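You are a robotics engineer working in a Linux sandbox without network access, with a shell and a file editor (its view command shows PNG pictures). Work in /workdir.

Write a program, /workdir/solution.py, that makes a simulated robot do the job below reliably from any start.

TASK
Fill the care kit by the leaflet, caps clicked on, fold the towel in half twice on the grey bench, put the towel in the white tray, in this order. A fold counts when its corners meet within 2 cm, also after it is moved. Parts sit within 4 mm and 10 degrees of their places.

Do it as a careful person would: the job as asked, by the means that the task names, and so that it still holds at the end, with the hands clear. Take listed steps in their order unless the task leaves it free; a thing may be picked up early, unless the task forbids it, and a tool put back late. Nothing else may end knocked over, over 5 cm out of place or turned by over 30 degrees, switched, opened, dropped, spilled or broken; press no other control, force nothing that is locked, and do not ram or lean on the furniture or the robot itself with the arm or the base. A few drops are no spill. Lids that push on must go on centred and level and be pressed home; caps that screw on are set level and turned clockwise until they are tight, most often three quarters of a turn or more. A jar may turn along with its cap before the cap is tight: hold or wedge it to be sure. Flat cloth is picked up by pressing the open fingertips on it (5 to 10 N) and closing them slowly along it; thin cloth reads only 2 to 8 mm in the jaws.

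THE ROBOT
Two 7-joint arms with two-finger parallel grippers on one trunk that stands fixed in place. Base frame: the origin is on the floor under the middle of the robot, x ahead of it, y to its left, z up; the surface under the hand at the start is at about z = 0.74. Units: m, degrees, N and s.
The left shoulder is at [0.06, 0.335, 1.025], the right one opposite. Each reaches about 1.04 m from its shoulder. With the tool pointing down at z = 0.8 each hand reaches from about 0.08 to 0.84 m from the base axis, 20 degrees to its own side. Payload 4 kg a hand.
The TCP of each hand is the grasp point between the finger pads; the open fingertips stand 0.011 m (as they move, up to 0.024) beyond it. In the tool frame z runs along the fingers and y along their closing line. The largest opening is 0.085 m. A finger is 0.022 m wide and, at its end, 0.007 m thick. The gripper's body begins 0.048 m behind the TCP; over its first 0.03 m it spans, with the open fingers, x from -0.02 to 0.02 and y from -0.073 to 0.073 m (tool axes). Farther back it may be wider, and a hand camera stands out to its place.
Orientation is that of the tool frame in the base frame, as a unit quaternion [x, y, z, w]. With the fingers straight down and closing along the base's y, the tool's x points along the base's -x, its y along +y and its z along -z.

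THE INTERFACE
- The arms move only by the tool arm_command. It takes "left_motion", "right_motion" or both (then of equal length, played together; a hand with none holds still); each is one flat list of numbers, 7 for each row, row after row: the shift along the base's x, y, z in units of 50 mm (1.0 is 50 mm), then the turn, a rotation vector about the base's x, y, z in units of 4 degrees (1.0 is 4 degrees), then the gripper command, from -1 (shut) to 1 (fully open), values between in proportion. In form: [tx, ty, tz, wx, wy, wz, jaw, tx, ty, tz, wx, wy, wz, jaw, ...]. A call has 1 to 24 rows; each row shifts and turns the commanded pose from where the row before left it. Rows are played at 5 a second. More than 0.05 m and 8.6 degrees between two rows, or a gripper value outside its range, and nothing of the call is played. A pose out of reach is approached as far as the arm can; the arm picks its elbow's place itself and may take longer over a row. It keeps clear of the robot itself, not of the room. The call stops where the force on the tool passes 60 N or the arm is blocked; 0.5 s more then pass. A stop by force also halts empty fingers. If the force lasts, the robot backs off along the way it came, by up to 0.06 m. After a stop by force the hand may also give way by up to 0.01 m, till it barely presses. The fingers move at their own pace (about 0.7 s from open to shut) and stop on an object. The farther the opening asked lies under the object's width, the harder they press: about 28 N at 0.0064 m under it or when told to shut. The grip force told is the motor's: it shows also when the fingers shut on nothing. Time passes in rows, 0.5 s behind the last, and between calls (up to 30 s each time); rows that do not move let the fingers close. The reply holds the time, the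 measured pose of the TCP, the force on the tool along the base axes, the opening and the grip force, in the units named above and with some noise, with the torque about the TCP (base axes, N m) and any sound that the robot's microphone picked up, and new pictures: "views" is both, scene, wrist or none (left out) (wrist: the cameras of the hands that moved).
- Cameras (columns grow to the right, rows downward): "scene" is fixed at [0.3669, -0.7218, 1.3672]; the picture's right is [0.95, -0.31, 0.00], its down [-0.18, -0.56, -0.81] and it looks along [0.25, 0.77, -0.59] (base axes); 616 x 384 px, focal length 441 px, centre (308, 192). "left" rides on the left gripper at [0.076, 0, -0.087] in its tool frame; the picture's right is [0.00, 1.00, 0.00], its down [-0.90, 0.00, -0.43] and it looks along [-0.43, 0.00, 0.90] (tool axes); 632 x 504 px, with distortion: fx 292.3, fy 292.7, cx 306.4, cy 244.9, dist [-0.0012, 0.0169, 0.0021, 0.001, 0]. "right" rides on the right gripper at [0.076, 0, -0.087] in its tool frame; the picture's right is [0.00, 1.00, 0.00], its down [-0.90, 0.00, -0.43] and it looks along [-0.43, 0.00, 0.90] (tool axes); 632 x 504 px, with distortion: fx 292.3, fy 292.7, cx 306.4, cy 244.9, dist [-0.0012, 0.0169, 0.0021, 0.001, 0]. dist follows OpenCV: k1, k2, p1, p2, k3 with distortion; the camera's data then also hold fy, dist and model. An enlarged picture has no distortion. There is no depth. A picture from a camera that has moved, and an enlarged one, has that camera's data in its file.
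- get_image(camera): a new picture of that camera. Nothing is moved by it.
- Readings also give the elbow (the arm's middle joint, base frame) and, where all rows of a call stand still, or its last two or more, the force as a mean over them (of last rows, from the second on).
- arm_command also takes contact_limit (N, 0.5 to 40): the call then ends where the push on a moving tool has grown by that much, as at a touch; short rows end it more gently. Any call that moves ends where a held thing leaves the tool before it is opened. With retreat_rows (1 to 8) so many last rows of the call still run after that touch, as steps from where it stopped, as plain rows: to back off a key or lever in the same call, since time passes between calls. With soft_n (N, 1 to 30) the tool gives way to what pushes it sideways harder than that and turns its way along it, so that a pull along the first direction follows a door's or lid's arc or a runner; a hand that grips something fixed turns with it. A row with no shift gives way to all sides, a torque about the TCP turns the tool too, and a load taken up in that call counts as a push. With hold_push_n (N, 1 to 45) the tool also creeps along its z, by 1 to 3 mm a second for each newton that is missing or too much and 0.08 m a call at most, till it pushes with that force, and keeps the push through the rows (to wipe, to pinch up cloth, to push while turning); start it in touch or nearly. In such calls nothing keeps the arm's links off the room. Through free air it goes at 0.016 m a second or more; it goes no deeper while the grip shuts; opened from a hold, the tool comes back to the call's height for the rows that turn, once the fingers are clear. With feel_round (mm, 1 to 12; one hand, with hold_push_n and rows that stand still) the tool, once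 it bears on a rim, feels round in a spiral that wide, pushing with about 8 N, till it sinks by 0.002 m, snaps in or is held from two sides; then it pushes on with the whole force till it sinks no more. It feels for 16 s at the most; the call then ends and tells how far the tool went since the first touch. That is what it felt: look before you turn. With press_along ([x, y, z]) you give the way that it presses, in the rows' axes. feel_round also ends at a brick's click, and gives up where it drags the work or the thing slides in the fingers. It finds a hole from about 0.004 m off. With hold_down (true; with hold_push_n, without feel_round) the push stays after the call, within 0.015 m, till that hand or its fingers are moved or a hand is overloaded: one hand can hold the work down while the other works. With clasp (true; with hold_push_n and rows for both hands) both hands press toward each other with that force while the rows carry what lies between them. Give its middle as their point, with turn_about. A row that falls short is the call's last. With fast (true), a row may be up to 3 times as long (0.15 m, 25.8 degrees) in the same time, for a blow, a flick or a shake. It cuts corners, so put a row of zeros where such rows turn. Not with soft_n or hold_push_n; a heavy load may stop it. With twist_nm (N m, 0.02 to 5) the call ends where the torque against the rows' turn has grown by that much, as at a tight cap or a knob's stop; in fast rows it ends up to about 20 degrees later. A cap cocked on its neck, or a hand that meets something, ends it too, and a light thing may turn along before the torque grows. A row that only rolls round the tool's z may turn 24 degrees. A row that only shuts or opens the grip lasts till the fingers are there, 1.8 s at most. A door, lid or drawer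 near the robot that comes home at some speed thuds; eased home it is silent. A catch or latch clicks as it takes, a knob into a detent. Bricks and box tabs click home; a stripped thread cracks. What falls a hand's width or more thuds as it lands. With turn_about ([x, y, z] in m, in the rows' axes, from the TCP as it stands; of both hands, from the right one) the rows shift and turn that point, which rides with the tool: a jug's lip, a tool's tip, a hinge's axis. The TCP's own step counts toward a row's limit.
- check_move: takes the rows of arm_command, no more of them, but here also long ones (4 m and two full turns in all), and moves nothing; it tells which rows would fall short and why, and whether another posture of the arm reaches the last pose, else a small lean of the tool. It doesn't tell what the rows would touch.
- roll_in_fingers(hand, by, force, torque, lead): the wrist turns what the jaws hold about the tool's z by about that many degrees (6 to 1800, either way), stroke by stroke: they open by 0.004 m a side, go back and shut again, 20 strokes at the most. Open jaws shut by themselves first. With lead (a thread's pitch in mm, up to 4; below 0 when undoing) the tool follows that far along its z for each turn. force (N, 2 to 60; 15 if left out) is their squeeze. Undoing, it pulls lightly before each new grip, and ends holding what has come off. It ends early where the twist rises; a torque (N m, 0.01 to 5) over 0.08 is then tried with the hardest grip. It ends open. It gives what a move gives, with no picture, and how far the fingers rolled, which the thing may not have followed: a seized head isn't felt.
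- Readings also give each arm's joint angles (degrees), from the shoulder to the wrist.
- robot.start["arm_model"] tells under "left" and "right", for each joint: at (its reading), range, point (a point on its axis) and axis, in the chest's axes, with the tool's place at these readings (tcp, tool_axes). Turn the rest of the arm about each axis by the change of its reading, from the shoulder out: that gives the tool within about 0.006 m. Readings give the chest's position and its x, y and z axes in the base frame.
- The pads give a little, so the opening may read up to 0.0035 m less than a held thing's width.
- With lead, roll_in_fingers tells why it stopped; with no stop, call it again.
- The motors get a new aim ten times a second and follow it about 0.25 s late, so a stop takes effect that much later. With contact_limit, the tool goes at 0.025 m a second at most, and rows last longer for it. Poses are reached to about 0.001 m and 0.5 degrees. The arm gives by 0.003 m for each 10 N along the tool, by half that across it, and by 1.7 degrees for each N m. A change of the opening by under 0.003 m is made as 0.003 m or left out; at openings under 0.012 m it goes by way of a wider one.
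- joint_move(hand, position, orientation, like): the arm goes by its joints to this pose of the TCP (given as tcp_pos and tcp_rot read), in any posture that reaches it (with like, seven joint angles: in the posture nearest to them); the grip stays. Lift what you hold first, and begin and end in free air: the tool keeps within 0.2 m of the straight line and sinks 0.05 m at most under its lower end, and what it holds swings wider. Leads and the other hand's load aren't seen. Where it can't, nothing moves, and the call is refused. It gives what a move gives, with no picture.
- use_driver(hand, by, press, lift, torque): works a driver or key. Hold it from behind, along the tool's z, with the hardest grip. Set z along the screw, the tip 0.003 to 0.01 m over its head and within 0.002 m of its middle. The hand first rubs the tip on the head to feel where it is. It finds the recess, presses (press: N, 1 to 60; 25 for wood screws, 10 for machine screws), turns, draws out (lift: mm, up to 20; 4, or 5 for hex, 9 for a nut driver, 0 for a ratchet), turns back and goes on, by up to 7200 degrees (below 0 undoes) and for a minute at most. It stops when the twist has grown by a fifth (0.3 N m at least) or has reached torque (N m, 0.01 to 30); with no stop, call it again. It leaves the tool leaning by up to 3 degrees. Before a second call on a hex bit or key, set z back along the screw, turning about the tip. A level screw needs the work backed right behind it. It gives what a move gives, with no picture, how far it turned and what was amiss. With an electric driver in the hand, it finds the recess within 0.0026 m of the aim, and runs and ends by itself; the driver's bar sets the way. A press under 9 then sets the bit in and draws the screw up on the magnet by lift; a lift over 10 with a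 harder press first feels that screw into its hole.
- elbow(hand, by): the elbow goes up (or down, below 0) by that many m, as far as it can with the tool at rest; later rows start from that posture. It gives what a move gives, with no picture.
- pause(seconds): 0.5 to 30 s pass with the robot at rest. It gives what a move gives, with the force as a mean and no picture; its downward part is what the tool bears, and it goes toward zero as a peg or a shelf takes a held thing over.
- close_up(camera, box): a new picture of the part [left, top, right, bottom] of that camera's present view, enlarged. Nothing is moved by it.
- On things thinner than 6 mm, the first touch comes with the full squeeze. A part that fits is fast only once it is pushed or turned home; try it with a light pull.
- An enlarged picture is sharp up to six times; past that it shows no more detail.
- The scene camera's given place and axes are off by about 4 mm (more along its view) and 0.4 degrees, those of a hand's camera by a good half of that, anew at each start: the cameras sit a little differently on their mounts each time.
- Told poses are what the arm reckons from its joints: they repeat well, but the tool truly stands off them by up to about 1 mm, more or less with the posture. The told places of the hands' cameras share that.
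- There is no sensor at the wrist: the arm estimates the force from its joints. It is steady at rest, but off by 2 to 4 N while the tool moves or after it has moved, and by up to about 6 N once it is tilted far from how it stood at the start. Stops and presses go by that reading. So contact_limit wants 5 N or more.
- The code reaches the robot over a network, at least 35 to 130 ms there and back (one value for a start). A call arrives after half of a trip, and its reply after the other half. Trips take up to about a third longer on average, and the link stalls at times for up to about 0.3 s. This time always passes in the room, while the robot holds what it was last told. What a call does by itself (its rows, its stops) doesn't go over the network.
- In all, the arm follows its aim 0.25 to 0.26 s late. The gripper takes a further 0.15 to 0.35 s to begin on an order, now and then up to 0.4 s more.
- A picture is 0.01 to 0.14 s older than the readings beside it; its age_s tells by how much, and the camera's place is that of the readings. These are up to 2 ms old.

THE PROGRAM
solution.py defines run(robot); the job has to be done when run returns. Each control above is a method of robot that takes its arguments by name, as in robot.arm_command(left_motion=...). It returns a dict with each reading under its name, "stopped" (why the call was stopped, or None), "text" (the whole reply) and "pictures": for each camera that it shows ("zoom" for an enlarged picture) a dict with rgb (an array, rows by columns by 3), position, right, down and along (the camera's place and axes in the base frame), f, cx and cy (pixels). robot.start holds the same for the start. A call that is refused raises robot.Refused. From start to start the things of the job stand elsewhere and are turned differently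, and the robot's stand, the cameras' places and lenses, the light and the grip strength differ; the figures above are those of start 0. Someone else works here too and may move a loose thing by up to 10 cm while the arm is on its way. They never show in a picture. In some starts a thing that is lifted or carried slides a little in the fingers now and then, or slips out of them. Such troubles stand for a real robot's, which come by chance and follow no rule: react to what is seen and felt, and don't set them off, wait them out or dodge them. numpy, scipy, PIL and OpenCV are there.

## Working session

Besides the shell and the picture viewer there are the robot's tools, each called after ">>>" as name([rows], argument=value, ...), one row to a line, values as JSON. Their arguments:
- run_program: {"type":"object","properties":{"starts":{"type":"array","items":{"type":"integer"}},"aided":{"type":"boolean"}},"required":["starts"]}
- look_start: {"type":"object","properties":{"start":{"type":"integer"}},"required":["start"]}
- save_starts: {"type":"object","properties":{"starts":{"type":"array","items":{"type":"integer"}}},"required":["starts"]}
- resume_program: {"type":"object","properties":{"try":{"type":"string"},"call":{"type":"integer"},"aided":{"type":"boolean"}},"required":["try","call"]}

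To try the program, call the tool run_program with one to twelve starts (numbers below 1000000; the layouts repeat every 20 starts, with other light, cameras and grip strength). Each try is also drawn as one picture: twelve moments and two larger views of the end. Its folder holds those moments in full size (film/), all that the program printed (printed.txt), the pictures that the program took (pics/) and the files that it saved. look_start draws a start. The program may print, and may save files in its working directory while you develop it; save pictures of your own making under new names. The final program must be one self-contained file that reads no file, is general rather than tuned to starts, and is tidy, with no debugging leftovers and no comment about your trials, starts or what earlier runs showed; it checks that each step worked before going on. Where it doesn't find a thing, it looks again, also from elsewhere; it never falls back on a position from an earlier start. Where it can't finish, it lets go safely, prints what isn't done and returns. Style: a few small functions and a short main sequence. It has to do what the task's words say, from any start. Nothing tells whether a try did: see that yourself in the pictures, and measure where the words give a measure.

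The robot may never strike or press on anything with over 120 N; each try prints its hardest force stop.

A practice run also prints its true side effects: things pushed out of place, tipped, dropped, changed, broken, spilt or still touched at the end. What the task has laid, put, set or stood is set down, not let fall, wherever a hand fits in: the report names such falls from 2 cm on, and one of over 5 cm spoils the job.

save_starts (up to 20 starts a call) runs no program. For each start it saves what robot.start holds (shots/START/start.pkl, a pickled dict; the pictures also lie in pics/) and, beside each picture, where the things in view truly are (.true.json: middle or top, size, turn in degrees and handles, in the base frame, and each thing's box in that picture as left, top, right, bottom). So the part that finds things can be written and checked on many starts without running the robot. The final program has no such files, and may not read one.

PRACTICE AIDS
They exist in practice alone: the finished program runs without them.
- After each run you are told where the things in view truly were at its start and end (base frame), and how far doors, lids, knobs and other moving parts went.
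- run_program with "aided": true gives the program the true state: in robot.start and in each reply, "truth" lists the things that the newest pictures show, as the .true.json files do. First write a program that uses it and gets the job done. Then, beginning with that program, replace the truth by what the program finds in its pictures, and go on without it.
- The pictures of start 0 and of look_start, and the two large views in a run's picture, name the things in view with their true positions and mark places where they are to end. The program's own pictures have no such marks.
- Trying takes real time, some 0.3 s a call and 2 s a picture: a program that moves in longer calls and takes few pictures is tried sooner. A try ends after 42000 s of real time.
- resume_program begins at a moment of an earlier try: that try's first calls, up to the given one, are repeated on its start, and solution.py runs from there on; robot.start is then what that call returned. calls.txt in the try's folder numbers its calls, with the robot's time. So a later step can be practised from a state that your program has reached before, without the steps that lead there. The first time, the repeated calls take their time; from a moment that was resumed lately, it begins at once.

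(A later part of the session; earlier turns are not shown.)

```bash
cd /workdir; ls; wc -l src/*.py
```

```text
__pycache__
build.sh
cal011.pkl
dev.py
dr.py
drape.py
exp_air.py
exp_air2.py
exp_air3.py
exp_face.py
exp_flap.py
exp_fold.py
exp_fold2.py
exp_grip.py
exp_kit1.py
exp_kit2.py
exp_lay.py
exp_pat.py
exp_reach.py
exp_reach2.py
exp_reach3.py
exp_reach4.py
exp_rel.py
exp_rel2.py
exp_towel1.py
exp_towel10.py
exp_towel11.py
exp_towel12.py
exp_towel13.py
exp_towel14.py
exp_towel15.py
exp_towel16.py
exp_towel2.py
exp_towel3.py
exp_towel4.py
exp_towel5.py
exp_towel6.py
exp_towel7.py
exp_towel8.py
exp_towel9.py
f2.py
f3.py
fake.py
j2.py
j3.py
jl.py
js.py
k10.py
k9.py
kd.py
kin.py
lib0.py
m1.py
m2.py
m3.py
m4.py
mont.py
old_a_base1.py
old_b_kit1.py
old_c_towel1.py
old_c_towel2.py
old_c_towel3.py
old_c_towel4.py
old_c_towel5.py
old_c_towel6.py
old_c_towel7.py
old_src10
old_src11
old_src12
old_src13
old_src14
old_src15
old_src16
old_src17
old_src8
old_src9
pe.py
pics
pv.py
pv2.py
queue.txt
runs
shots
smoke_towel.py
sol.py
solution.py
src
start0
t1.py
t10.py
t11.py
t11b.py
t11h.py
t12.py
t13.py
t14.py
t15.py
t16.py
t17.py
t18.py
t19.py
t2.py
t20.py
t21.py
t22.py
t23.py
t24.py
t25.py
t26.py
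t27.py
t3.py
t4.py
t5.py
t6.py
t7.py
t8.py
t9.py
tl.py
tl2.py
trays.json
truth.py
v1.py
v2.py
v3.py
v5.py
viz
vz.py
z1.py
z2.py
  383 src/a_base.py
  493 src/b_kit.py
  291 src/c_towel.py
  571 src/d_fold.py
   32 src/e_main.py
 1770 total
```

```bash
cd /workdir; cat src/c_towel.py
```

```text
# ---------------------------------------------------------------- the towel

TOWEL_SIDE = 0.297
PLY = 0.0012
PRESS = 9.0
BITE = 0.044
OVERHANG = 0.027
TILT, FLAT = 45.0, 72.0
AHEAD, DEPTH = 0.028, 0.022
LIP = 0.003
FLAPS = (0.07, 0.088)
CLEAR_OF_EDGE = ((0.05, 0.09, 40), (0.065, 0.03, FLAT), (0.055, -0.04, 90))
WEDGE = ((0.001, -0.04, 100), (0.001, -0.024, 100), (0.008, -0.014, 100), (0.008, -0.006, 100), (0.0, 0.0, 100), (0.0, 0.001, FLAT))
PEEL = ((0.04, 0.0, 0.03, 40), (0.12, 0.0, 0.04, 0), (0.25, 0.0, 0.042, -35), (0.45, 0.005, 0.042, -40), (0.63, 0.01, 0.042, -40),
        (0.8, 0.015, 0.038, -40), (0.95, 0.015, 0.03, -40), (1.0, 0.015, 0.018, -40), (1.0, 0.0, 0.014, -40))
LIFT = ((0.0, 0.02, FLAT, 0), (0.1, 0.08, 45, 0), (0.35, 0.17, 12, 15), (0.6, 0.23, -4, 50), (1.0, 0.25, -10, 90))
LAY = ((1.0, 1.8, 1.0), (1.0, 1.0, 1.0), (0.7, 0.8, 0.85), (0.4, 0.58, 0.55), (0.15, 0.3, 0.2), (0.0, 0.0, 0.0))
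OUT_OF_TRAY = (0.045, 0.01, 9.0)
EDGE_GRIPS = {1: (0.036, OVERHANG, 0.0), 2: (0.058, OVERHANG, 0.0), 4: (0.045, 0.037, -8.0)}
STACK_GRIP = (0.024, 0.027)
THICKNESS = {1: (0.0008, 0.00215), 2: (0.0021, 0.006), 4: (0.0034, 0.008)}
X, Y = np.eye(2)


class Spoilt(Exception):
    """The towel is not held or does not lie as it should."""


def bench_edges(corner, camera):
    """The bench's front and left edges, from the corner where they meet; from outside, its side would confuse."""
    x, y = to_frame(corner, camera)
    run = np.linspace(0.01, 0.4, 60)
    return [(0, -s, BENCH_Z, 1, 0) for s in run[:60 if x > 0 else 1]] + [(s, 0, BENCH_Z, 0, -1) for s in run[:60 if y < 0 else 1]]


def find_bench(picture):
    """The bench's front left corner as a frame, or None."""
    plan = Plan((0.4, 0.3), 0.45, 0.004, BENCH_Z)
    pale = np.clip((plan.draw(picture, balanced(picture)[..., 2].copy()) - 0.55) / 0.25, 0, 1)
    clear = ndimage.minimum_filter(in_view(picture, project(picture, plan.points)), 7)
    front, left = [clear * sign * ndimage.gaussian_filter(pale, 1.0, order=order) for sign, order in ((1, (1, 0)), (-1, (0, 1)))]
    strength = np.minimum(ndimage.uniform_filter1d(front, 31, axis=1, origin=15), ndimage.uniform_filter1d(left, 31, axis=0, origin=-15))
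    return np.r_[plan.place(np.unravel_index(strength.argmax(), strength.shape)), 0.0] if strength.max() > 0.1 else None


def warmth(picture, white=None):
    rgb = balanced(picture, white)
    return np.log(rgb[..., 0] / rgb[..., 2])


def towel_mask(picture, white=None):
    """The orange patches of a picture with their paler sheen, but without the wooden floor."""
    warm = warmth(picture, white)
    core = cv2.erode((warm > 0.85).astype(np.uint8), np.ones((3, 3))) > 0
    mask = core.copy()
    for level in (0.7, 0.55, 0.42, 0.3):
        labels, count = ndimage.label(warm > level)
        sizes = np.bincount(labels.ravel())
        share = np.bincount(labels[mask], minlength=count + 1) / np.maximum(sizes, 1)
        share[0] = 0.0
        mask |= share[labels] > (0.2 if level > 0.6 else 0.65)
    return mask.astype(np.float32)


def lowest_point(picture, white, place, reach):
    """The pixel of the towel's lowest point in a picture, within reach of a place, or None."""
    scale = picture["f"] / np.linalg.norm(place - picture["position"])
    labels = ndimage.label(towel_mask(picture, white), np.ones((3, 3)))[0]
    pixels = np.argwhere((labels > 0) & (np.bincount(labels.ravel())[labels] > 300))[:, ::-1] + 0.5
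    pixels = pixels[np.linalg.norm(pixels - project(picture, place), axis=1) < reach * scale]
    if not len(pixels):
        return None
    return pixels[pixels[:, 1] > pixels[:, 1].max() - 0.001 * scale].mean(axis=0) + [0.0, 0.001 * scale]


def outline(plan, mask):
    """The outline of the largest patch, counter-clockwise, one point a millimetre, and its area."""
    contours, _ = cv2.findContours((mask > 0.5).astype(np.uint8), cv2.RETR_EXTERNAL, cv2.CHAIN_APPROX_NONE)
    if not contours:
        return None, 0.0
    points = plan.place(max(contours, key=cv2.contourArea)[:, 0, ::-1])
    area = 0.5 * np.sum(points[:, 0] * np.roll(points[:, 1], -1) - points[:, 1] * np.roll(points[:, 0], -1))
    points = ndimage.gaussian_filter1d(points[::1 if area > 0 else -1], 1.5, axis=0, mode="wrap")
    points = np.vstack([points, points[:1]])
    run = np.r_[0, np.cumsum(np.linalg.norm(np.diff(points, axis=0), axis=1))]
    even = np.arange(0, max(run[-1], 0.002), 0.001)
    return np.stack([np.interp(even, run, points[:, k]) for k in (0, 1)], axis=1), abs(area)


def line_through(points):
    """A point and the direction of the best line, and the points' scatter about it."""
    middle = points.mean(axis=0)
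    direction = np.linalg.svd(points - middle, full_matrices=False)[2][0]
    direction *= np.sign(direction @ (points[-1] - points[0])) or 1.0
    return middle, direction, np.std((points - middle) @ across(direction))


def crossing(p, u, q, v):
    return p + u * ((q - p) @ across(v)) / (u @ across(v))


class Tip:
    """A convex bend of the outline, with how much it looks like a corner of the towel."""

    def __init__(self, points, index):
        self.index = index
        before = line_through(stretch_of(points, index - 45, 40))
        after = line_through(stretch_of(points, index + 6, 40))
        self.angle = 180.0 - wrap(bearing(after[1]) - bearing(before[1]))
        self.inward = unit(across(before[1]) + across(after[1]))
        self.place = points[index]
        self.quality = 0.0
        if 50 < self.angle < 135:
            apex = crossing(*before[:2], *after[:2])
            gap = np.linalg.norm(apex - points[index])
            self.quality = np.exp(-0.5 * (((self.angle - 90) / 14) ** 2 + (max(gap - 0.003, 0) / 0.004) ** 2
                                          + (max(before[2], after[2]) / 0.0015) ** 2))
            if gap < 0.006:
                self.place = apex


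def tips(points):
    if points is None or len(points) < 100:
        return []
    ahead, behind = np.roll(points, -16, axis=0) - points, points - np.roll(points, 16, axis=0)
    turn = np.degrees(np.arctan2(behind[:, 0] * ahead[:, 1] - behind[:, 1] * ahead[:, 0], (ahead * behind).sum(axis=1)))
    peaks = (turn == ndimage.maximum_filter1d(turn, 31, mode="wrap")) & (turn > 28)
    return [Tip(points, int(i)) for i in np.flatnonzero(peaks)]


def tip_near(points, place, inward, reach):
    """The outermost tip of an outline near a place, or None."""
    found = [t for t in tips(points) if t.inward @ inward > 0.7 and np.linalg.norm(t.place - place) < reach]
    print("   corner", [((t.place * 1000).round().tolist(), round(t.angle), round(float(t.quality), 2)) for t in found])
    return min(found, key=lambda t: t.place @ inward, default=None)


def stretch_of(points, first, count):
    """So many points of the outline from the first on, backward if the count is negative."""
    return points.take(range(first, first + count, np.sign(count)), axis=0, mode="wrap")


def bulge(points):
    """How far a stretch of the outline strays from its chord."""
    return np.abs((points - points[0]) @ across(unit(points[-1] - points[0]))).max()


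def near_corners(points, found):
    """The near left and near right corners, if a whole edge runs between them and the right side edge is straight; else None."""
    for right in found:
        if 68 < right.angle < 100 and right.quality > 0.3 and abs(bearing(right.inward) - 45) < 30 \
                and bulge(stretch_of(points, right.index, 110)) < 0.008:
            for left in found:
                run, span = (right.index - left.index) % len(points), np.linalg.norm(left.place - right.place)
                if 0.272 < span < 0.31 and run < 325 and 60 < left.angle < 115 and bulge(stretch_of(points, left.index, run)) < 0.03:
                    return [Corner(h, t.place, wrap(bearing(t.inward) + SIDE[h] * 45)) for h, t in zip(HANDS, (left, right))]
    return None


def outermost(points, corner, reach):
    """The point of the outline that lies farthest out at a corner, within reach of it, and how much of the corner is missing there."""
    axes = np.array([corner.point(1, 0), corner.point(0, 1)]) - corner.place
    near = [] if points is None else points[np.linalg.norm(points - corner.place, axis=1) < reach]
    if not len(near):
        raise Spoilt("a corner is not where it should be")
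    place = near[(near @ axes.sum(axis=0)).argmin()]
    local = (points - place) @ axes.T
    edges = [local[(np.abs(local[:, k] - 0.055) < 0.025) & (local[:, 1 - k] < 0.02), 1 - k] for k in (0, 1)]
    return place, -0.707 * sum(np.median(edge) for edge in edges if len(edge))


def grips(points, found, combed):
    """Pairs of tips to lift the towel by, each with its worth; from the first to the second the towel is on the left.
    A whole edge is best. A corner and a point of one of its edges bring a whole edge out; once the towel is combed,
    its nearest tip is a corner. A heap is taken by its longest, sharpest lobes."""
    middle, area = points.mean(axis=0), cv2.contourArea(points.astype(np.float32))
    for a in found:
        for b in found:
            run, span = (b.index - a.index) % len(points), np.linalg.norm(b.place - a.place)
            if 0.25 < span < 0.325 and run < 350 and bulge(stretch_of(points, a.index, run)) < 0.025 and area > 0.05 \
                    and max(abs(a.angle - 90), abs(b.angle - 90)) < 28 and max(a.quality, b.quality) > 0.3:
                yield 3 + a.quality + b.quality - abs(span - TOWEL_SIDE) / 0.04, a, b
            elif 0.08 < span and run < len(points) / 2:
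                lobes = sum(min(np.linalg.norm(t.place - middle), 0.13) - max(t.angle, 45) / 1000 for t in (a, b))
                yield 10 * lobes - 5 * span - 0.6, a, b
        trailing = combed and a.angle < 115 and a.place[0] < points[:, 0].min() + 0.005
        for way in (1, -1) * int(trailing or a.quality > 0.35):
            arm = next((n for n in range(60, 260, 5) if bulge(stretch_of(points, a.index, way * n)) > 0.004 + 3e-5 * n), 260)
            if arm > 125 or trailing:
                b = Tip(points, (a.index + way * np.clip(arm - 20, 115, 210)) % len(points))
                b.inward, b.quality = 0.707 * across(way * unit(b.place - a.place)), 0.0
                yield (1 + 0.5 * max(a.quality, trailing) + arm / 400 + 0.15 * (b.place[1] > a.place[1]), *(a, b)[::way])


def ranked(points, found, combed):
    """The grips with their worth, the best first. The near edge, which was combed last, is the likeliest to be clean."""
    options = []
    for worth, a, b in grips(points, found, combed):
        for grip in (Grip(a, b, 1.0), Grip(b, a, -1.0)):
            _, angle, _, inward = grip.line()
            options += [(worth + 0.3 * inward[0] * (worth > 1) - 0.02 * abs(angle - 90) / 90, grip)] * int(abs(angle - 90) < 115)
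    return sorted(options, key=lambda option: -option[0])


def quad(points):
    """The outline's outermost points toward its four corners: near left, near right, far left, far right."""
    turn = cv2.minAreaRect((points * 1000).astype(np.float32))[2]
    ahead = heading((turn + 45) % 90 - 45)
    return np.array([points[np.argmax(points @ (x * ahead + y * across(ahead)))] for x in (-1, 1) for y in (1, -1)])


def neat(points, area, length):
    """Whether an outline is that of the towel folded to half its side by this length, with nothing standing out."""
    sides = np.sort(cv2.minAreaRect((points * 1000).astype(np.float32))[1]) / 1000 if area > 0.01 else np.zeros(2)
    print("   neat", (sides * 1000).round().tolist(), round(area, 4), round(area / max(sides.prod(), 1e-6), 3))
    return (np.abs(sides - [TOWEL_SIDE / 2, length] - 0.008) < 0.022).all() and area > 0.82 * sides.prod()


def touch_pose(xy, up, yaw, lean, opening):
    """The pose with the lowest edge of the fingertips up above the bench at xy."""
    p = pose(at_height(xy, BENCH_Z + up), yaw, lean, opening)
    return changed(p, 0.009 * np.sin(np.radians(np.linalg.norm(lean))) * UP - finger_length(opening) * rotation(p).apply(UP))


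def level_pose(hand, xy, up, yaw, opening=0.0, lean=(0.0, 0.0)):
    """The touch pose, leant further as the arm's reach needs; open fingertips stay level."""
    away = unit(xy - SHOULDER[hand][:2])
    p = within_reach(hand, touch_pose(xy, up, yaw, lean, opening), heading(yaw) * np.sign(heading(yaw) @ away) if opening else away)
    return touch_pose(xy, up, yaw, p[4:6], opening)


def pad_pose(corner, layers):
    """The left hand with its open fingertips just inside a near left corner of so many layers: one behind the other,
    or, to turn the folded towel, on both sides of its diagonal."""
    if layers == 4:
        return level_pose("left", corner.point(0.068, 0.074), layers * PLY, 135 + corner.angle, OPEN)
    p = touch_pose(corner.point(0.06, 0.047), layers * PLY, 270 + corner.angle, (0.0, 0.0), OPEN)
    return within_reach("left", p, heading(corner.angle))


def fingertip(p, side=0.0):
    """The point between the fingertips or, with a side, the end of that pad."""
    return p[:3] + rotation(p).apply([0.0, side * p[6] / 2, finger_length(p[6])])


def opened(p, opening, side=0.0):
    """The pose with another opening in which that fingertip keeps its place."""
    new = changed(p, opening=opening)
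    return changed(new, fingertip(p, side) - fingertip(new, side))


def face_pose(hand, xy, up, angle, opening=0.0, tilt=TILT, roll=0.0, back=0.0):
    """The hand at its own side of the towel, whose side edges run at angle, with the fingers leant inward
    by tilt and backward by back. The end of the lower pad is up above the bench at xy."""
    p = pose(UP, 180 + angle + SIDE[hand] * roll, tilt * heading(angle - SIDE[hand] * 90) - back * heading(angle), opening)
    return changed(p, at_height(xy, BENCH_Z + up) - fingertip(p, -SIDE[hand]))


def eased(hand, poses_of):
    """The poses that poses_of gives for the least backward lean at which the arm is at ease in them all."""
    options = map(poses_of, sorted(range(-20, 40), key=abs))
    return next((poses for poses in options if all(at_ease(hand, p) for p in poses)), poses_of(0))


def easy_face_pose(hand, xy, up, angle, tilt=TILT, roll=0.0, back=0.0):
    return eased(hand, lambda more: [face_pose(hand, xy, up, angle, 0.0, tilt, roll, back + more)])[0]


class Corner:
    """A near corner of the towel on a hand's side."""

    def __init__(self, hand, place, angle):
        self.hand, self.place, self.angle = hand, place, angle

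    def point(self, ahead, inward):
        return self.place + ahead * heading(self.angle) + inward * heading(self.angle - SIDE[self.hand] * 90)


class Grip:
    """A tip for each hand. The towel lies to the right of the line from the right hand to the left one, if the way is 1."""
    inset = {"left": 0.026, "right": 0.026}

    def __init__(self, left, right, way):
        self.ends, self.way = {"left": left, "right": right}, way

    def line(self):
        """Centre, angle and span of two pinches just inside the tips, and the direction into the towel."""
        left, right = [t.place + self.inset[h] * t.inward for h, t in self.ends.items()]
        return (left + right) / 2, 90 + wrap(bearing(left - right) - 90), np.linalg.norm(left - right), -self.way * across(unit(left - right))
```

```bash
cd /workdir; sed -n 1,300p src/d_fold.py
```

```text
class Pinches:
    """Both hands upright on a line of the towel. The line's angle is the bearing from the right hand to the left."""
    length = TOWEL_SIDE - BITE

    def __init__(self, centre, angle, span, end_centre):
        self.span, self.turn, self.room = span, {}, 0.155
        for hand in HANDS:
            ends = [(a, easy_yaw(hand, self.point(hand, c, a))) for c, a in ((centre, angle), (end_centre, 90))]
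            twist = {turn: max(abs(a + turn - easy) for a, easy in ends) for turn in range(-360, 541, 180)}
            outward = [turn for turn in twist if (turn % 360 == 180) == (hand == "left") and twist[turn] < 140]
            turn = min(outward or twist, key=twist.get)
            self.turn[hand] = min([turn + skew for skew in (0, 15, -15, 30, -30, 45, -45)], key=lambda t: max(
                18, np.linalg.norm(level_pose(hand, self.point(hand, centre, angle), 0.0, angle + t, BITE)[4:6])))
            self.room = self.room if outward else 0.22

    def point(self, hand, centre, angle):
        return centre + SIDE[hand] * self.span / 2 * heading(angle)

    def poses(self, centre, angle, up, opening=0.0, tilt=(0.0, 0.0)):
        """The hands lean apart as they need room."""
        apart = np.clip((self.room - self.span) * 160, 0, 18)
        return {h: level_pose(h, self.point(h, centre, angle), up, angle + turn, opening,
                              tilt - SIDE[h] * apart * heading(angle + turn) * np.sign(heading(turn)[0]))
                for h, turn in self.turn.items()}

    def hanging(self, x, y, up):
        return self.poses(np.array([x, y - 0.4 * max(0.26 - self.span, 0.0)]), 90, up, tilt=X * np.clip((x - 0.26) * 200, -20, 0))


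class Faces:
    """Both hands on the corners of an edge, which they hold from the sides by its faces."""
    length = TOWEL_SIDE - AHEAD
    span = TOWEL_SIDE - 2 * DEPTH - 0.012

    def poses(self, centre, angle, up, turned):
        """The hands roll, so that the towel leaves them ahead (turned 0), downward (1) or backward (2)."""
        tilt = TILT + np.interp(turned, [0.0, 1.0, 1.5], [0, 10, -5])
        return {h: easy_face_pose(h, centre + SIDE[h] * self.span / 2 * heading(angle), up, angle - 90, tilt, 80 * turned, 8 * turned)
                for h in HANDS}

    def hanging(self, x, y, up):
        return self.poses(np.array([x, y]), 90, up, 1.0)


def drawn_back(p, way, rise, upright):
    """The leant hand with its fingertips drawn back level and raised, and leant less by upright degrees."""
    new = np.r_[p[:4], p[4:6] - upright * unit(p[4:6]), p[6]]
    return changed(new, fingertip(p) + at_height(-way * unit(p[4:6]), rise) - fingertip(new))


def laying_way(centre, angle, upright=0.0):
    """Poses of the right hand, which holds the folded towel by its corners, from over a place till it lies there."""
    diagonal = heading(angle + 45)
    end = Corner("right", centre - 0.1 * diagonal, angle).point(*STACK_GRIP)
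    return [easy_face_pose("right", end + 0.158 * along * diagonal, 0.017 + 0.147 * rise, angle + 45 * turned,
                           48 - 3 * turned - upright * (0.3 + 0.7 * turned), 90 * turned) for along, rise, turned in LAY]


class Towel:
    def __init__(self, arms):
        self.arms = arms
        self.front = self.left = self.spot = None
        self.passes, self.flaps = 0, list(FLAPS)

    # ------------------------------------------------------------ looking

    def view(self, target, distance, yaw, lean=9.0, off_axis=16.5, outward=None, **others):
        """The left hand's picture of a place on the bench."""
        p = within_reach("left", view_pose("left", at_height(target, BENCH_Z), distance, yaw, lean, off_axis), outward)
        self.arms.move({"left": p, **others}, step=0.05, rest=1, views="wrist")
        return self.arms.seen("left")

    def survey_bench(self):
        """Measure the bench's front and left edges, and the left camera's mounting."""
        for target, yaw in (((0.42, 0.28), 270), ((0.35, 0.25), 180), ((0.45, 0.5), 270), ((0.45, 0.1), 270)):
            pictures = [self.view(target, 0.52, yaw)]
            guess = find_bench(pictures[0])
            if guess is None:
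                continue
            pictures += [self.view(guess[:2] + place, 0.26, yaw, 0, 20, X)
                         for place, yaw in (((0.14, -0.05), 270), ((0.07, -0.1), 180), ((0.14, -0.06), 90))]
            corner, mount, share = fit_edges(bench_edges, [dict(p, rgb=p["rgb"][..., 2:].repeat(3, axis=2)) for p in pictures],
                                             guess, np.zeros(6), 0.012)
            print("bench", corner.round(4).tolist(), (mount * 1000).round(1), round(share, 2))
            if share > 0.6:
                self.arms.mount["left"] = mount
                self.front, self.left = from_frame(corner, [0.0, -0.15])[0], from_frame(corner, [0.12, 0.0])[1]
                self.spot = np.array([np.clip(0.36, self.front + 0.035, self.front + 0.085) + TOWEL_SIDE / 2, self.left - 0.17])
                return
        raise Failed("the bench's edges were not found")

    def park(self, y):
        """The right hand's waiting pose. A twisted arm is lifted and brought there at once."""
        arms, p = self.arms, pose([0.48, y, BENCH_Z + 0.28], 205)
        if arms.twisted("right"):
            here = arms.pose["right"]
            arms.go("right", within_reach("right", changed(here, -0.04 * np.r_[Y, 0.0], z=max(here[2], BENCH_Z + 0.22), opening=OPEN)), step=0.05)
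            arms.untwist("right", p)
        return p

    def shape(self, picture, centre, half):
        """Outline and area of the towel round a place. Beyond the bench's edges, the floor is of a warm colour too."""
        plan = Plan(centre, half, 0.001, BENCH_Z + 0.003)
        on_bench = (plan.points[..., 0] > self.front + 0.003) & (plan.points[..., 1] < self.left - 0.003)
        return outline(plan, plan.draw(picture, warmth(picture)) > np.where(on_bench, 0.45, 0.85))

    def shape_below(self, place, distance=0.24):
        """The towel's outline and area round a place, seen from straight above."""
        yaw = 90 if self.arms.pose["left"][3] < 150 else 270
        points, area = self.shape(self.view(place, distance, yaw, 0, 20, X), place, 0.17)
        self.note("find")
        if area < 0.002:
            raise Spoilt("the towel is not where it should be")
        return points, area

    def look(self, centre, room=0.0):
        """Outline and area of the towel, seen from above."""
        yaw = min((180, 270), key=lambda y: abs(y - self.arms.pose["left"][3]))
        picture = self.view(centre, 0.45, yaw, right=self.park(min(centre[1] - 0.38, -0.25) - room))
        self.arms.untwist("right")
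        return self.shape(picture, centre, 0.35)

    def locate(self):
        """The towel's outline and area from right above it. It is looked for where it is laid out, then round about."""
        for place in self.spot + [(0.0, -0.02), (0.0, -0.25), (0.2, 0.0), (-0.15, 0.0)]:
            points, area = self.look(place)
            if area > 0.004:
                middle = points.mean(axis=0)
                return self.look(middle) if np.linalg.norm(middle - place) > 0.08 else (points, area)
        raise Failed("the towel was not found on the bench")

    def find(self, corner, reach):
        """The corner as it is seen from straight above."""
        tip = tip_near(self.shape_below(corner.point(0.02, 0.02))[0], corner.place, heading(corner.angle - SIDE[corner.hand] * 45), reach)
        if tip is None:
            raise Spoilt("a corner is not where it should be")
        return Corner(corner.hand, tip.place, wrap(bearing(tip.inward) + SIDE[corner.hand] * 45))

    # ------------------------------------------------------------ handling cloth

    def sweep(self, poses, opening, sides):
        """Work the fingers slowly to an opening while one fingertip of each hand keeps its place."""
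        paths, steps = {}, int(max(abs(opening - p[6]) for p in poses.values()) / 0.007) + 1
        for h, p in poses.items():
            gaps = p[6] + np.clip(np.arange(-1, steps + 2) / steps, 0, 1) * (opening - p[6])
            sway = 0.0006 * rotation(p).apply([1.0, 0.0, 0.0])
            paths[h] = [changed(opened(p, gaps[k], sides[h]), sway * (k % 2), opening=gaps[k + 1]) for k in range(steps + 2)]
        if self.arms.play(paths):
            self.arms.move({h: path[-1] for h, path in paths.items()}, rest=2)

    def press(self, poses, force):
        """Set the fingertips down. Returns the poses in which they press with that force."""
        arms = self.arms
        arms.move({h: changed(p, 0.025 * UP) for h, p in poses.items()}, step=0.025, rest=2)
        free = {h: arms.force(h)[2] for h in poses}
        poses = {h: changed(p, -(0.001 + 0.0003 * force) * UP) for h, p in poses.items()}
        arms.move({h: changed(p, 0.012 * UP) for h, p in poses.items()}, poses, step=0.02, rest=2)
        return {h: changed(p, np.clip((arms.force(h)[2] - free[h] - force) * 0.0003, -0.003, 0.006) * UP) for h, p in poses.items()}

    def glide(self, *goals, speed=0.02, rest=0, **options):
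        """Move through the goals with a gentle start and stop, so that the towel does not swing."""
        hands = list(goals[0])
        nodes = np.array([[self.arms.pose[h] for h in hands]] + [[goal[h] for h in hands] for goal in goals])
        spans = np.abs(np.diff(nodes, axis=0))
        cost = np.maximum(np.linalg.norm(spans[..., :3], axis=-1) / speed,
                          (spans[..., 3] + np.linalg.norm(spans[..., 4:6], axis=-1)) / 8).max(axis=1)
        run = np.r_[0, np.cumsum(cost + 1e-6)]
        pace = np.r_[np.convolve(np.ones(int(np.ceil(run[-1]))), np.ones(4) / 4), np.zeros(rest)]
        reached = np.cumsum(pace) / pace.sum() * run[-1]
        return self.arms.play({h: [np.array([np.interp(r, run, column) for column in nodes[:, k].T]) for r in reached]
                               for k, h in enumerate(hands)}, **options)

    def gripping(self, hand):
        return self.arms.pose[hand][6] == 0.0 and self.arms.width(hand) > 0.0005

    def carry(self, *goals, **options):
        """Glide with the towel in every hand that moves."""
        why = self.glide(*goals, **options)
        if why or not all(map(self.gripping, goals[0])):
            raise Spoilt(why or "the towel is not in the fingers")

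    def let_go(self, hands, opening):
        """Open the fingers, draw them back and go up."""
        arms = self.arms
        arms.move({h: changed(arms.pose[h], opening=opening) for h in hands}, rest=1)
        back = {h: within_reach(h, changed(arms.pose[h], -0.05 * rotation(arms.pose[h]).apply(UP))) for h in hands}
        arms.move(back, {h: within_reach(h, changed(p, 0.05 * UP)) for h, p in back.items()}, step=0.025)

    def withdraw(self, uppers, way=0.035, rise=0.003, upright=0.0):
        """Lift the upper fingers, which are on these sides, and draw the lower ones out from under the towel."""
        arms = self.arms
        self.sweep({h: arms.pose[h] for h in uppers}, 0.018, {h: -side for h, side in uppers.items()})
        back = {h: within_reach(h, drawn_back(arms.pose[h], way, rise, upright)) for h in uppers}
        arms.move(back, step=0.012)
        arms.move({h: within_reach(h, changed(p, 0.08 * UP)) for h, p in back.items()}, rest=1)
        self.note("off")

    def put_down(self):
        """Let go of the towel, in the middle of the free part of the bench if the hands hold it up, and go up."""
        arms = self.arms
        shut = [h for h in HANDS if arms.pose[h][6] == 0.0]
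        ends = [fingertip(arms.pose[h]) for h in shut if self.gripping(h)]
        if any(end[2] > BENCH_Z + 0.04 for end in ends):
            middle = np.mean(ends, axis=0)
            shift = at_height(self.spot - middle[:2], 0.0)
            self.glide(*[{h: within_reach(h, changed(arms.pose[h], step)) for h in shut} for step in (
                0.04 * UP, shift - 0.06 * np.r_[X, 0.0] + 0.04 * UP, shift + np.r_[0.06 * X, BENCH_Z + 0.05 - middle[2]])], speed=0.03)
        if shut:
            self.let_go(shut, 0.05)

    def push(self, stops, force):
        """Set the left hand's open fingertips on the towel and take it through the stops, each a dict of poses by hand."""
        arms, start = self.arms, stops[0]["left"]
        arms.go("left", changed(start, 0.1 * UP), step=0.05)
        arms.untwist("left")
        sunk = self.press({"left": start}, force)["left"][:3] - start[:3]
        self.glide(*[dict(stop, left=changed(stop["left"], sunk)) for stop in stops], speed=0.015)
        arms.go("left", changed(stops[-1]["left"], 0.02 * UP), changed(stops[-1]["left"], 0.08 * UP), step=0.03)
        self.note("slid")

    def at_edge(self, x, out, up, opening, tilt=FLAT):
        """The left hand, held nearly flat, with the end of its lower pad so far out from the bench's left edge."""
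        return face_pose("left", np.array([x, self.left + out]), up, 0.0, opening, tilt)

    def take_left(self, place, layers):
        """Wedge the left hand's lower finger under what droops over the left edge beside a corner's place, and shut.
        If what it gets is not as thick as so many layers, it lets go again. Returns whether it holds them."""
        arms, x = self.arms, place[0] + EDGE_GRIPS[layers][0]
        clear = [self.at_edge(x, out, up, 0.078, tilt) for out, up, tilt in CLEAR_OF_EDGE]
        arms.go("left", *clear, step=0.04)
        arms.go("left", *[self.at_edge(x, LIP + out, up, 0.078, tilt) for out, up, tilt in WEDGE], step=0.012, rest=1)
        self.note("under")
        self.sweep({"left": arms.pose["left"]}, 0.0, {"left": -1.0})
        arms.go("left", arms.pose["left"], rest=1)
        self.note("gripped")
        if THICKNESS[layers][0] < arms.width("left") < THICKNESS[layers][1]:
            return True
        self.sweep({"left": arms.pose["left"]}, 0.03, {"left": -1.0})
        arms.go("left", *clear[::-1], step=0.025)
        return False

    def pulls(self, corner, layers, follow=None):
        """Pull a corner of so many layers out over the bench's left edge and yield its place; if that is not enough, do it
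        again. A right hand that holds the towel follows by the pose that follow gives. The folded towel is measured by
        its inner side, for it slides off if it is pulled too far."""
        ahead, out, angle = EDGE_GRIPS[layers]
        farthest = SHOULDER["left"][0] + np.sqrt(0.634 ** 2 - (self.left + 0.05) ** 2) - ahead
        end = Corner("left", np.array([min(max(corner.place[0], 0.31, self.front + 0.05), farthest), self.left + out]), angle)
        for _ in range(3):
            stops = [{"left": pad_pose(c, layers)} for c in (corner, end)]
            if follow:
                stops[0]["right"], stops[1]["right"] = self.arms.pose["right"], follow(end)
            self.push(stops, 6.0)
            points = self.shape_below(end.point(0.02, 0.075 if layers == 4 else 0.035), 0.3 if layers == 4 else 0.24)[0]
            x = (points[np.abs(points[:, 1] - self.left + 0.012) < 0.012, 0] - (out + 0.024) * heading(angle)[1]).min(initial=end.place[0])
            beside = points[np.abs(points[:, 0] - x - 0.035) < 0.035, 1]
            y = beside.min(initial=9.0) + TOWEL_SIDE / 2 + 0.011 if layers == 4 else beside.max(initial=-9.0)
            print("   edge", round(x - end.place[0], 3), "overhang", round(y - self.left, 3), round(beside.max(initial=-9.0) - self.left, 3))
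            if abs(y - self.left) > 0.08 or abs(x - end.place[0]) > 0.05:
                break
            if -0.016 < y - end.place[1] < 0.013:
                yield np.array([x, end.place[1]])
            corner = Corner("left", np.array([x, y + 0.006]), angle)
        raise Spoilt("the left hand did not get the towel's edge")

    def hanging_tip(self, views, place):
        """The corner that hangs free near a place, as the right hand sees it from these views, or None."""
        arms, pictures, pixels = self.arms, [], []
        for view in views:
            arms.go("right", view, step=0.025, rest=2, views="wrist")
            self.note("flank")
            wide = arms.seen("right")
            pictures.append(arms.close_up("right", wide, place, 0.07))
            pixels.append(lowest_point(pictures[-1], bench_colour(wide), place, 0.062))
        if any(pixel is None for pixel in pixels):
            return None
        tip, miss = triangulate(pictures, pixels, place)
        print("   flank", ((tip - place) * 1000).round().tolist(), round(miss * 1000, 1))
        self.note("tip", tip)
        return tip if miss < 0.004 and np.linalg.norm(tip - place) < 0.055 and tip[2] > BENCH_Z + 0.01 else None

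    def take_right(self, corner):
        """The left hand pinches the right side edge up, and the right hand shuts on the corner that then hangs free.
        If that fails, the edge is set down again; the next try leaves a flap of another length."""
        arms, yaw, flap = self.arms, 270 + corner.angle, self.flaps[0]
        pinch = touch_pose(corner.point(flap + BITE / 2, 0.028), PLY, yaw, (0.0, 0.0), BITE)
        lifted = touch_pose(corner.point(flap - 0.005, 0.028), 0.06 + flap / 2, yaw, -35 * heading(corner.angle + 90), 0.0)

        def round_tip(tip, *shifts):
            def poses(back):
                p = face_pose("right", tip, 0.0, corner.angle, 0.0, 55, np.interp(tip[2] - lifted[2], [-0.04, -0.015], [-65, -10]), back)
                return [changed(p, tip + rotation(p).apply(np.add([AHEAD, 0.0, DEPTH], shift)) - fingertip(p), opening=0.07) for shift in shifts]
            return eased("right", poses)

        low = at_height(corner.point(flap - 0.04, -0.017), BENCH_Z + 0.035)
        wait, *views = round_tip(low, (0.03, 0.0, -0.13), (-0.01, 0.025, -0.07), (-0.01, -0.025, -0.07))
        arms.move({"left": changed(pinch, 0.08 * UP), "right": wait}, step=0.05)
        self.sweep(self.press({"left": pinch}, PRESS), 0.0, {"left": -1.0})
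```

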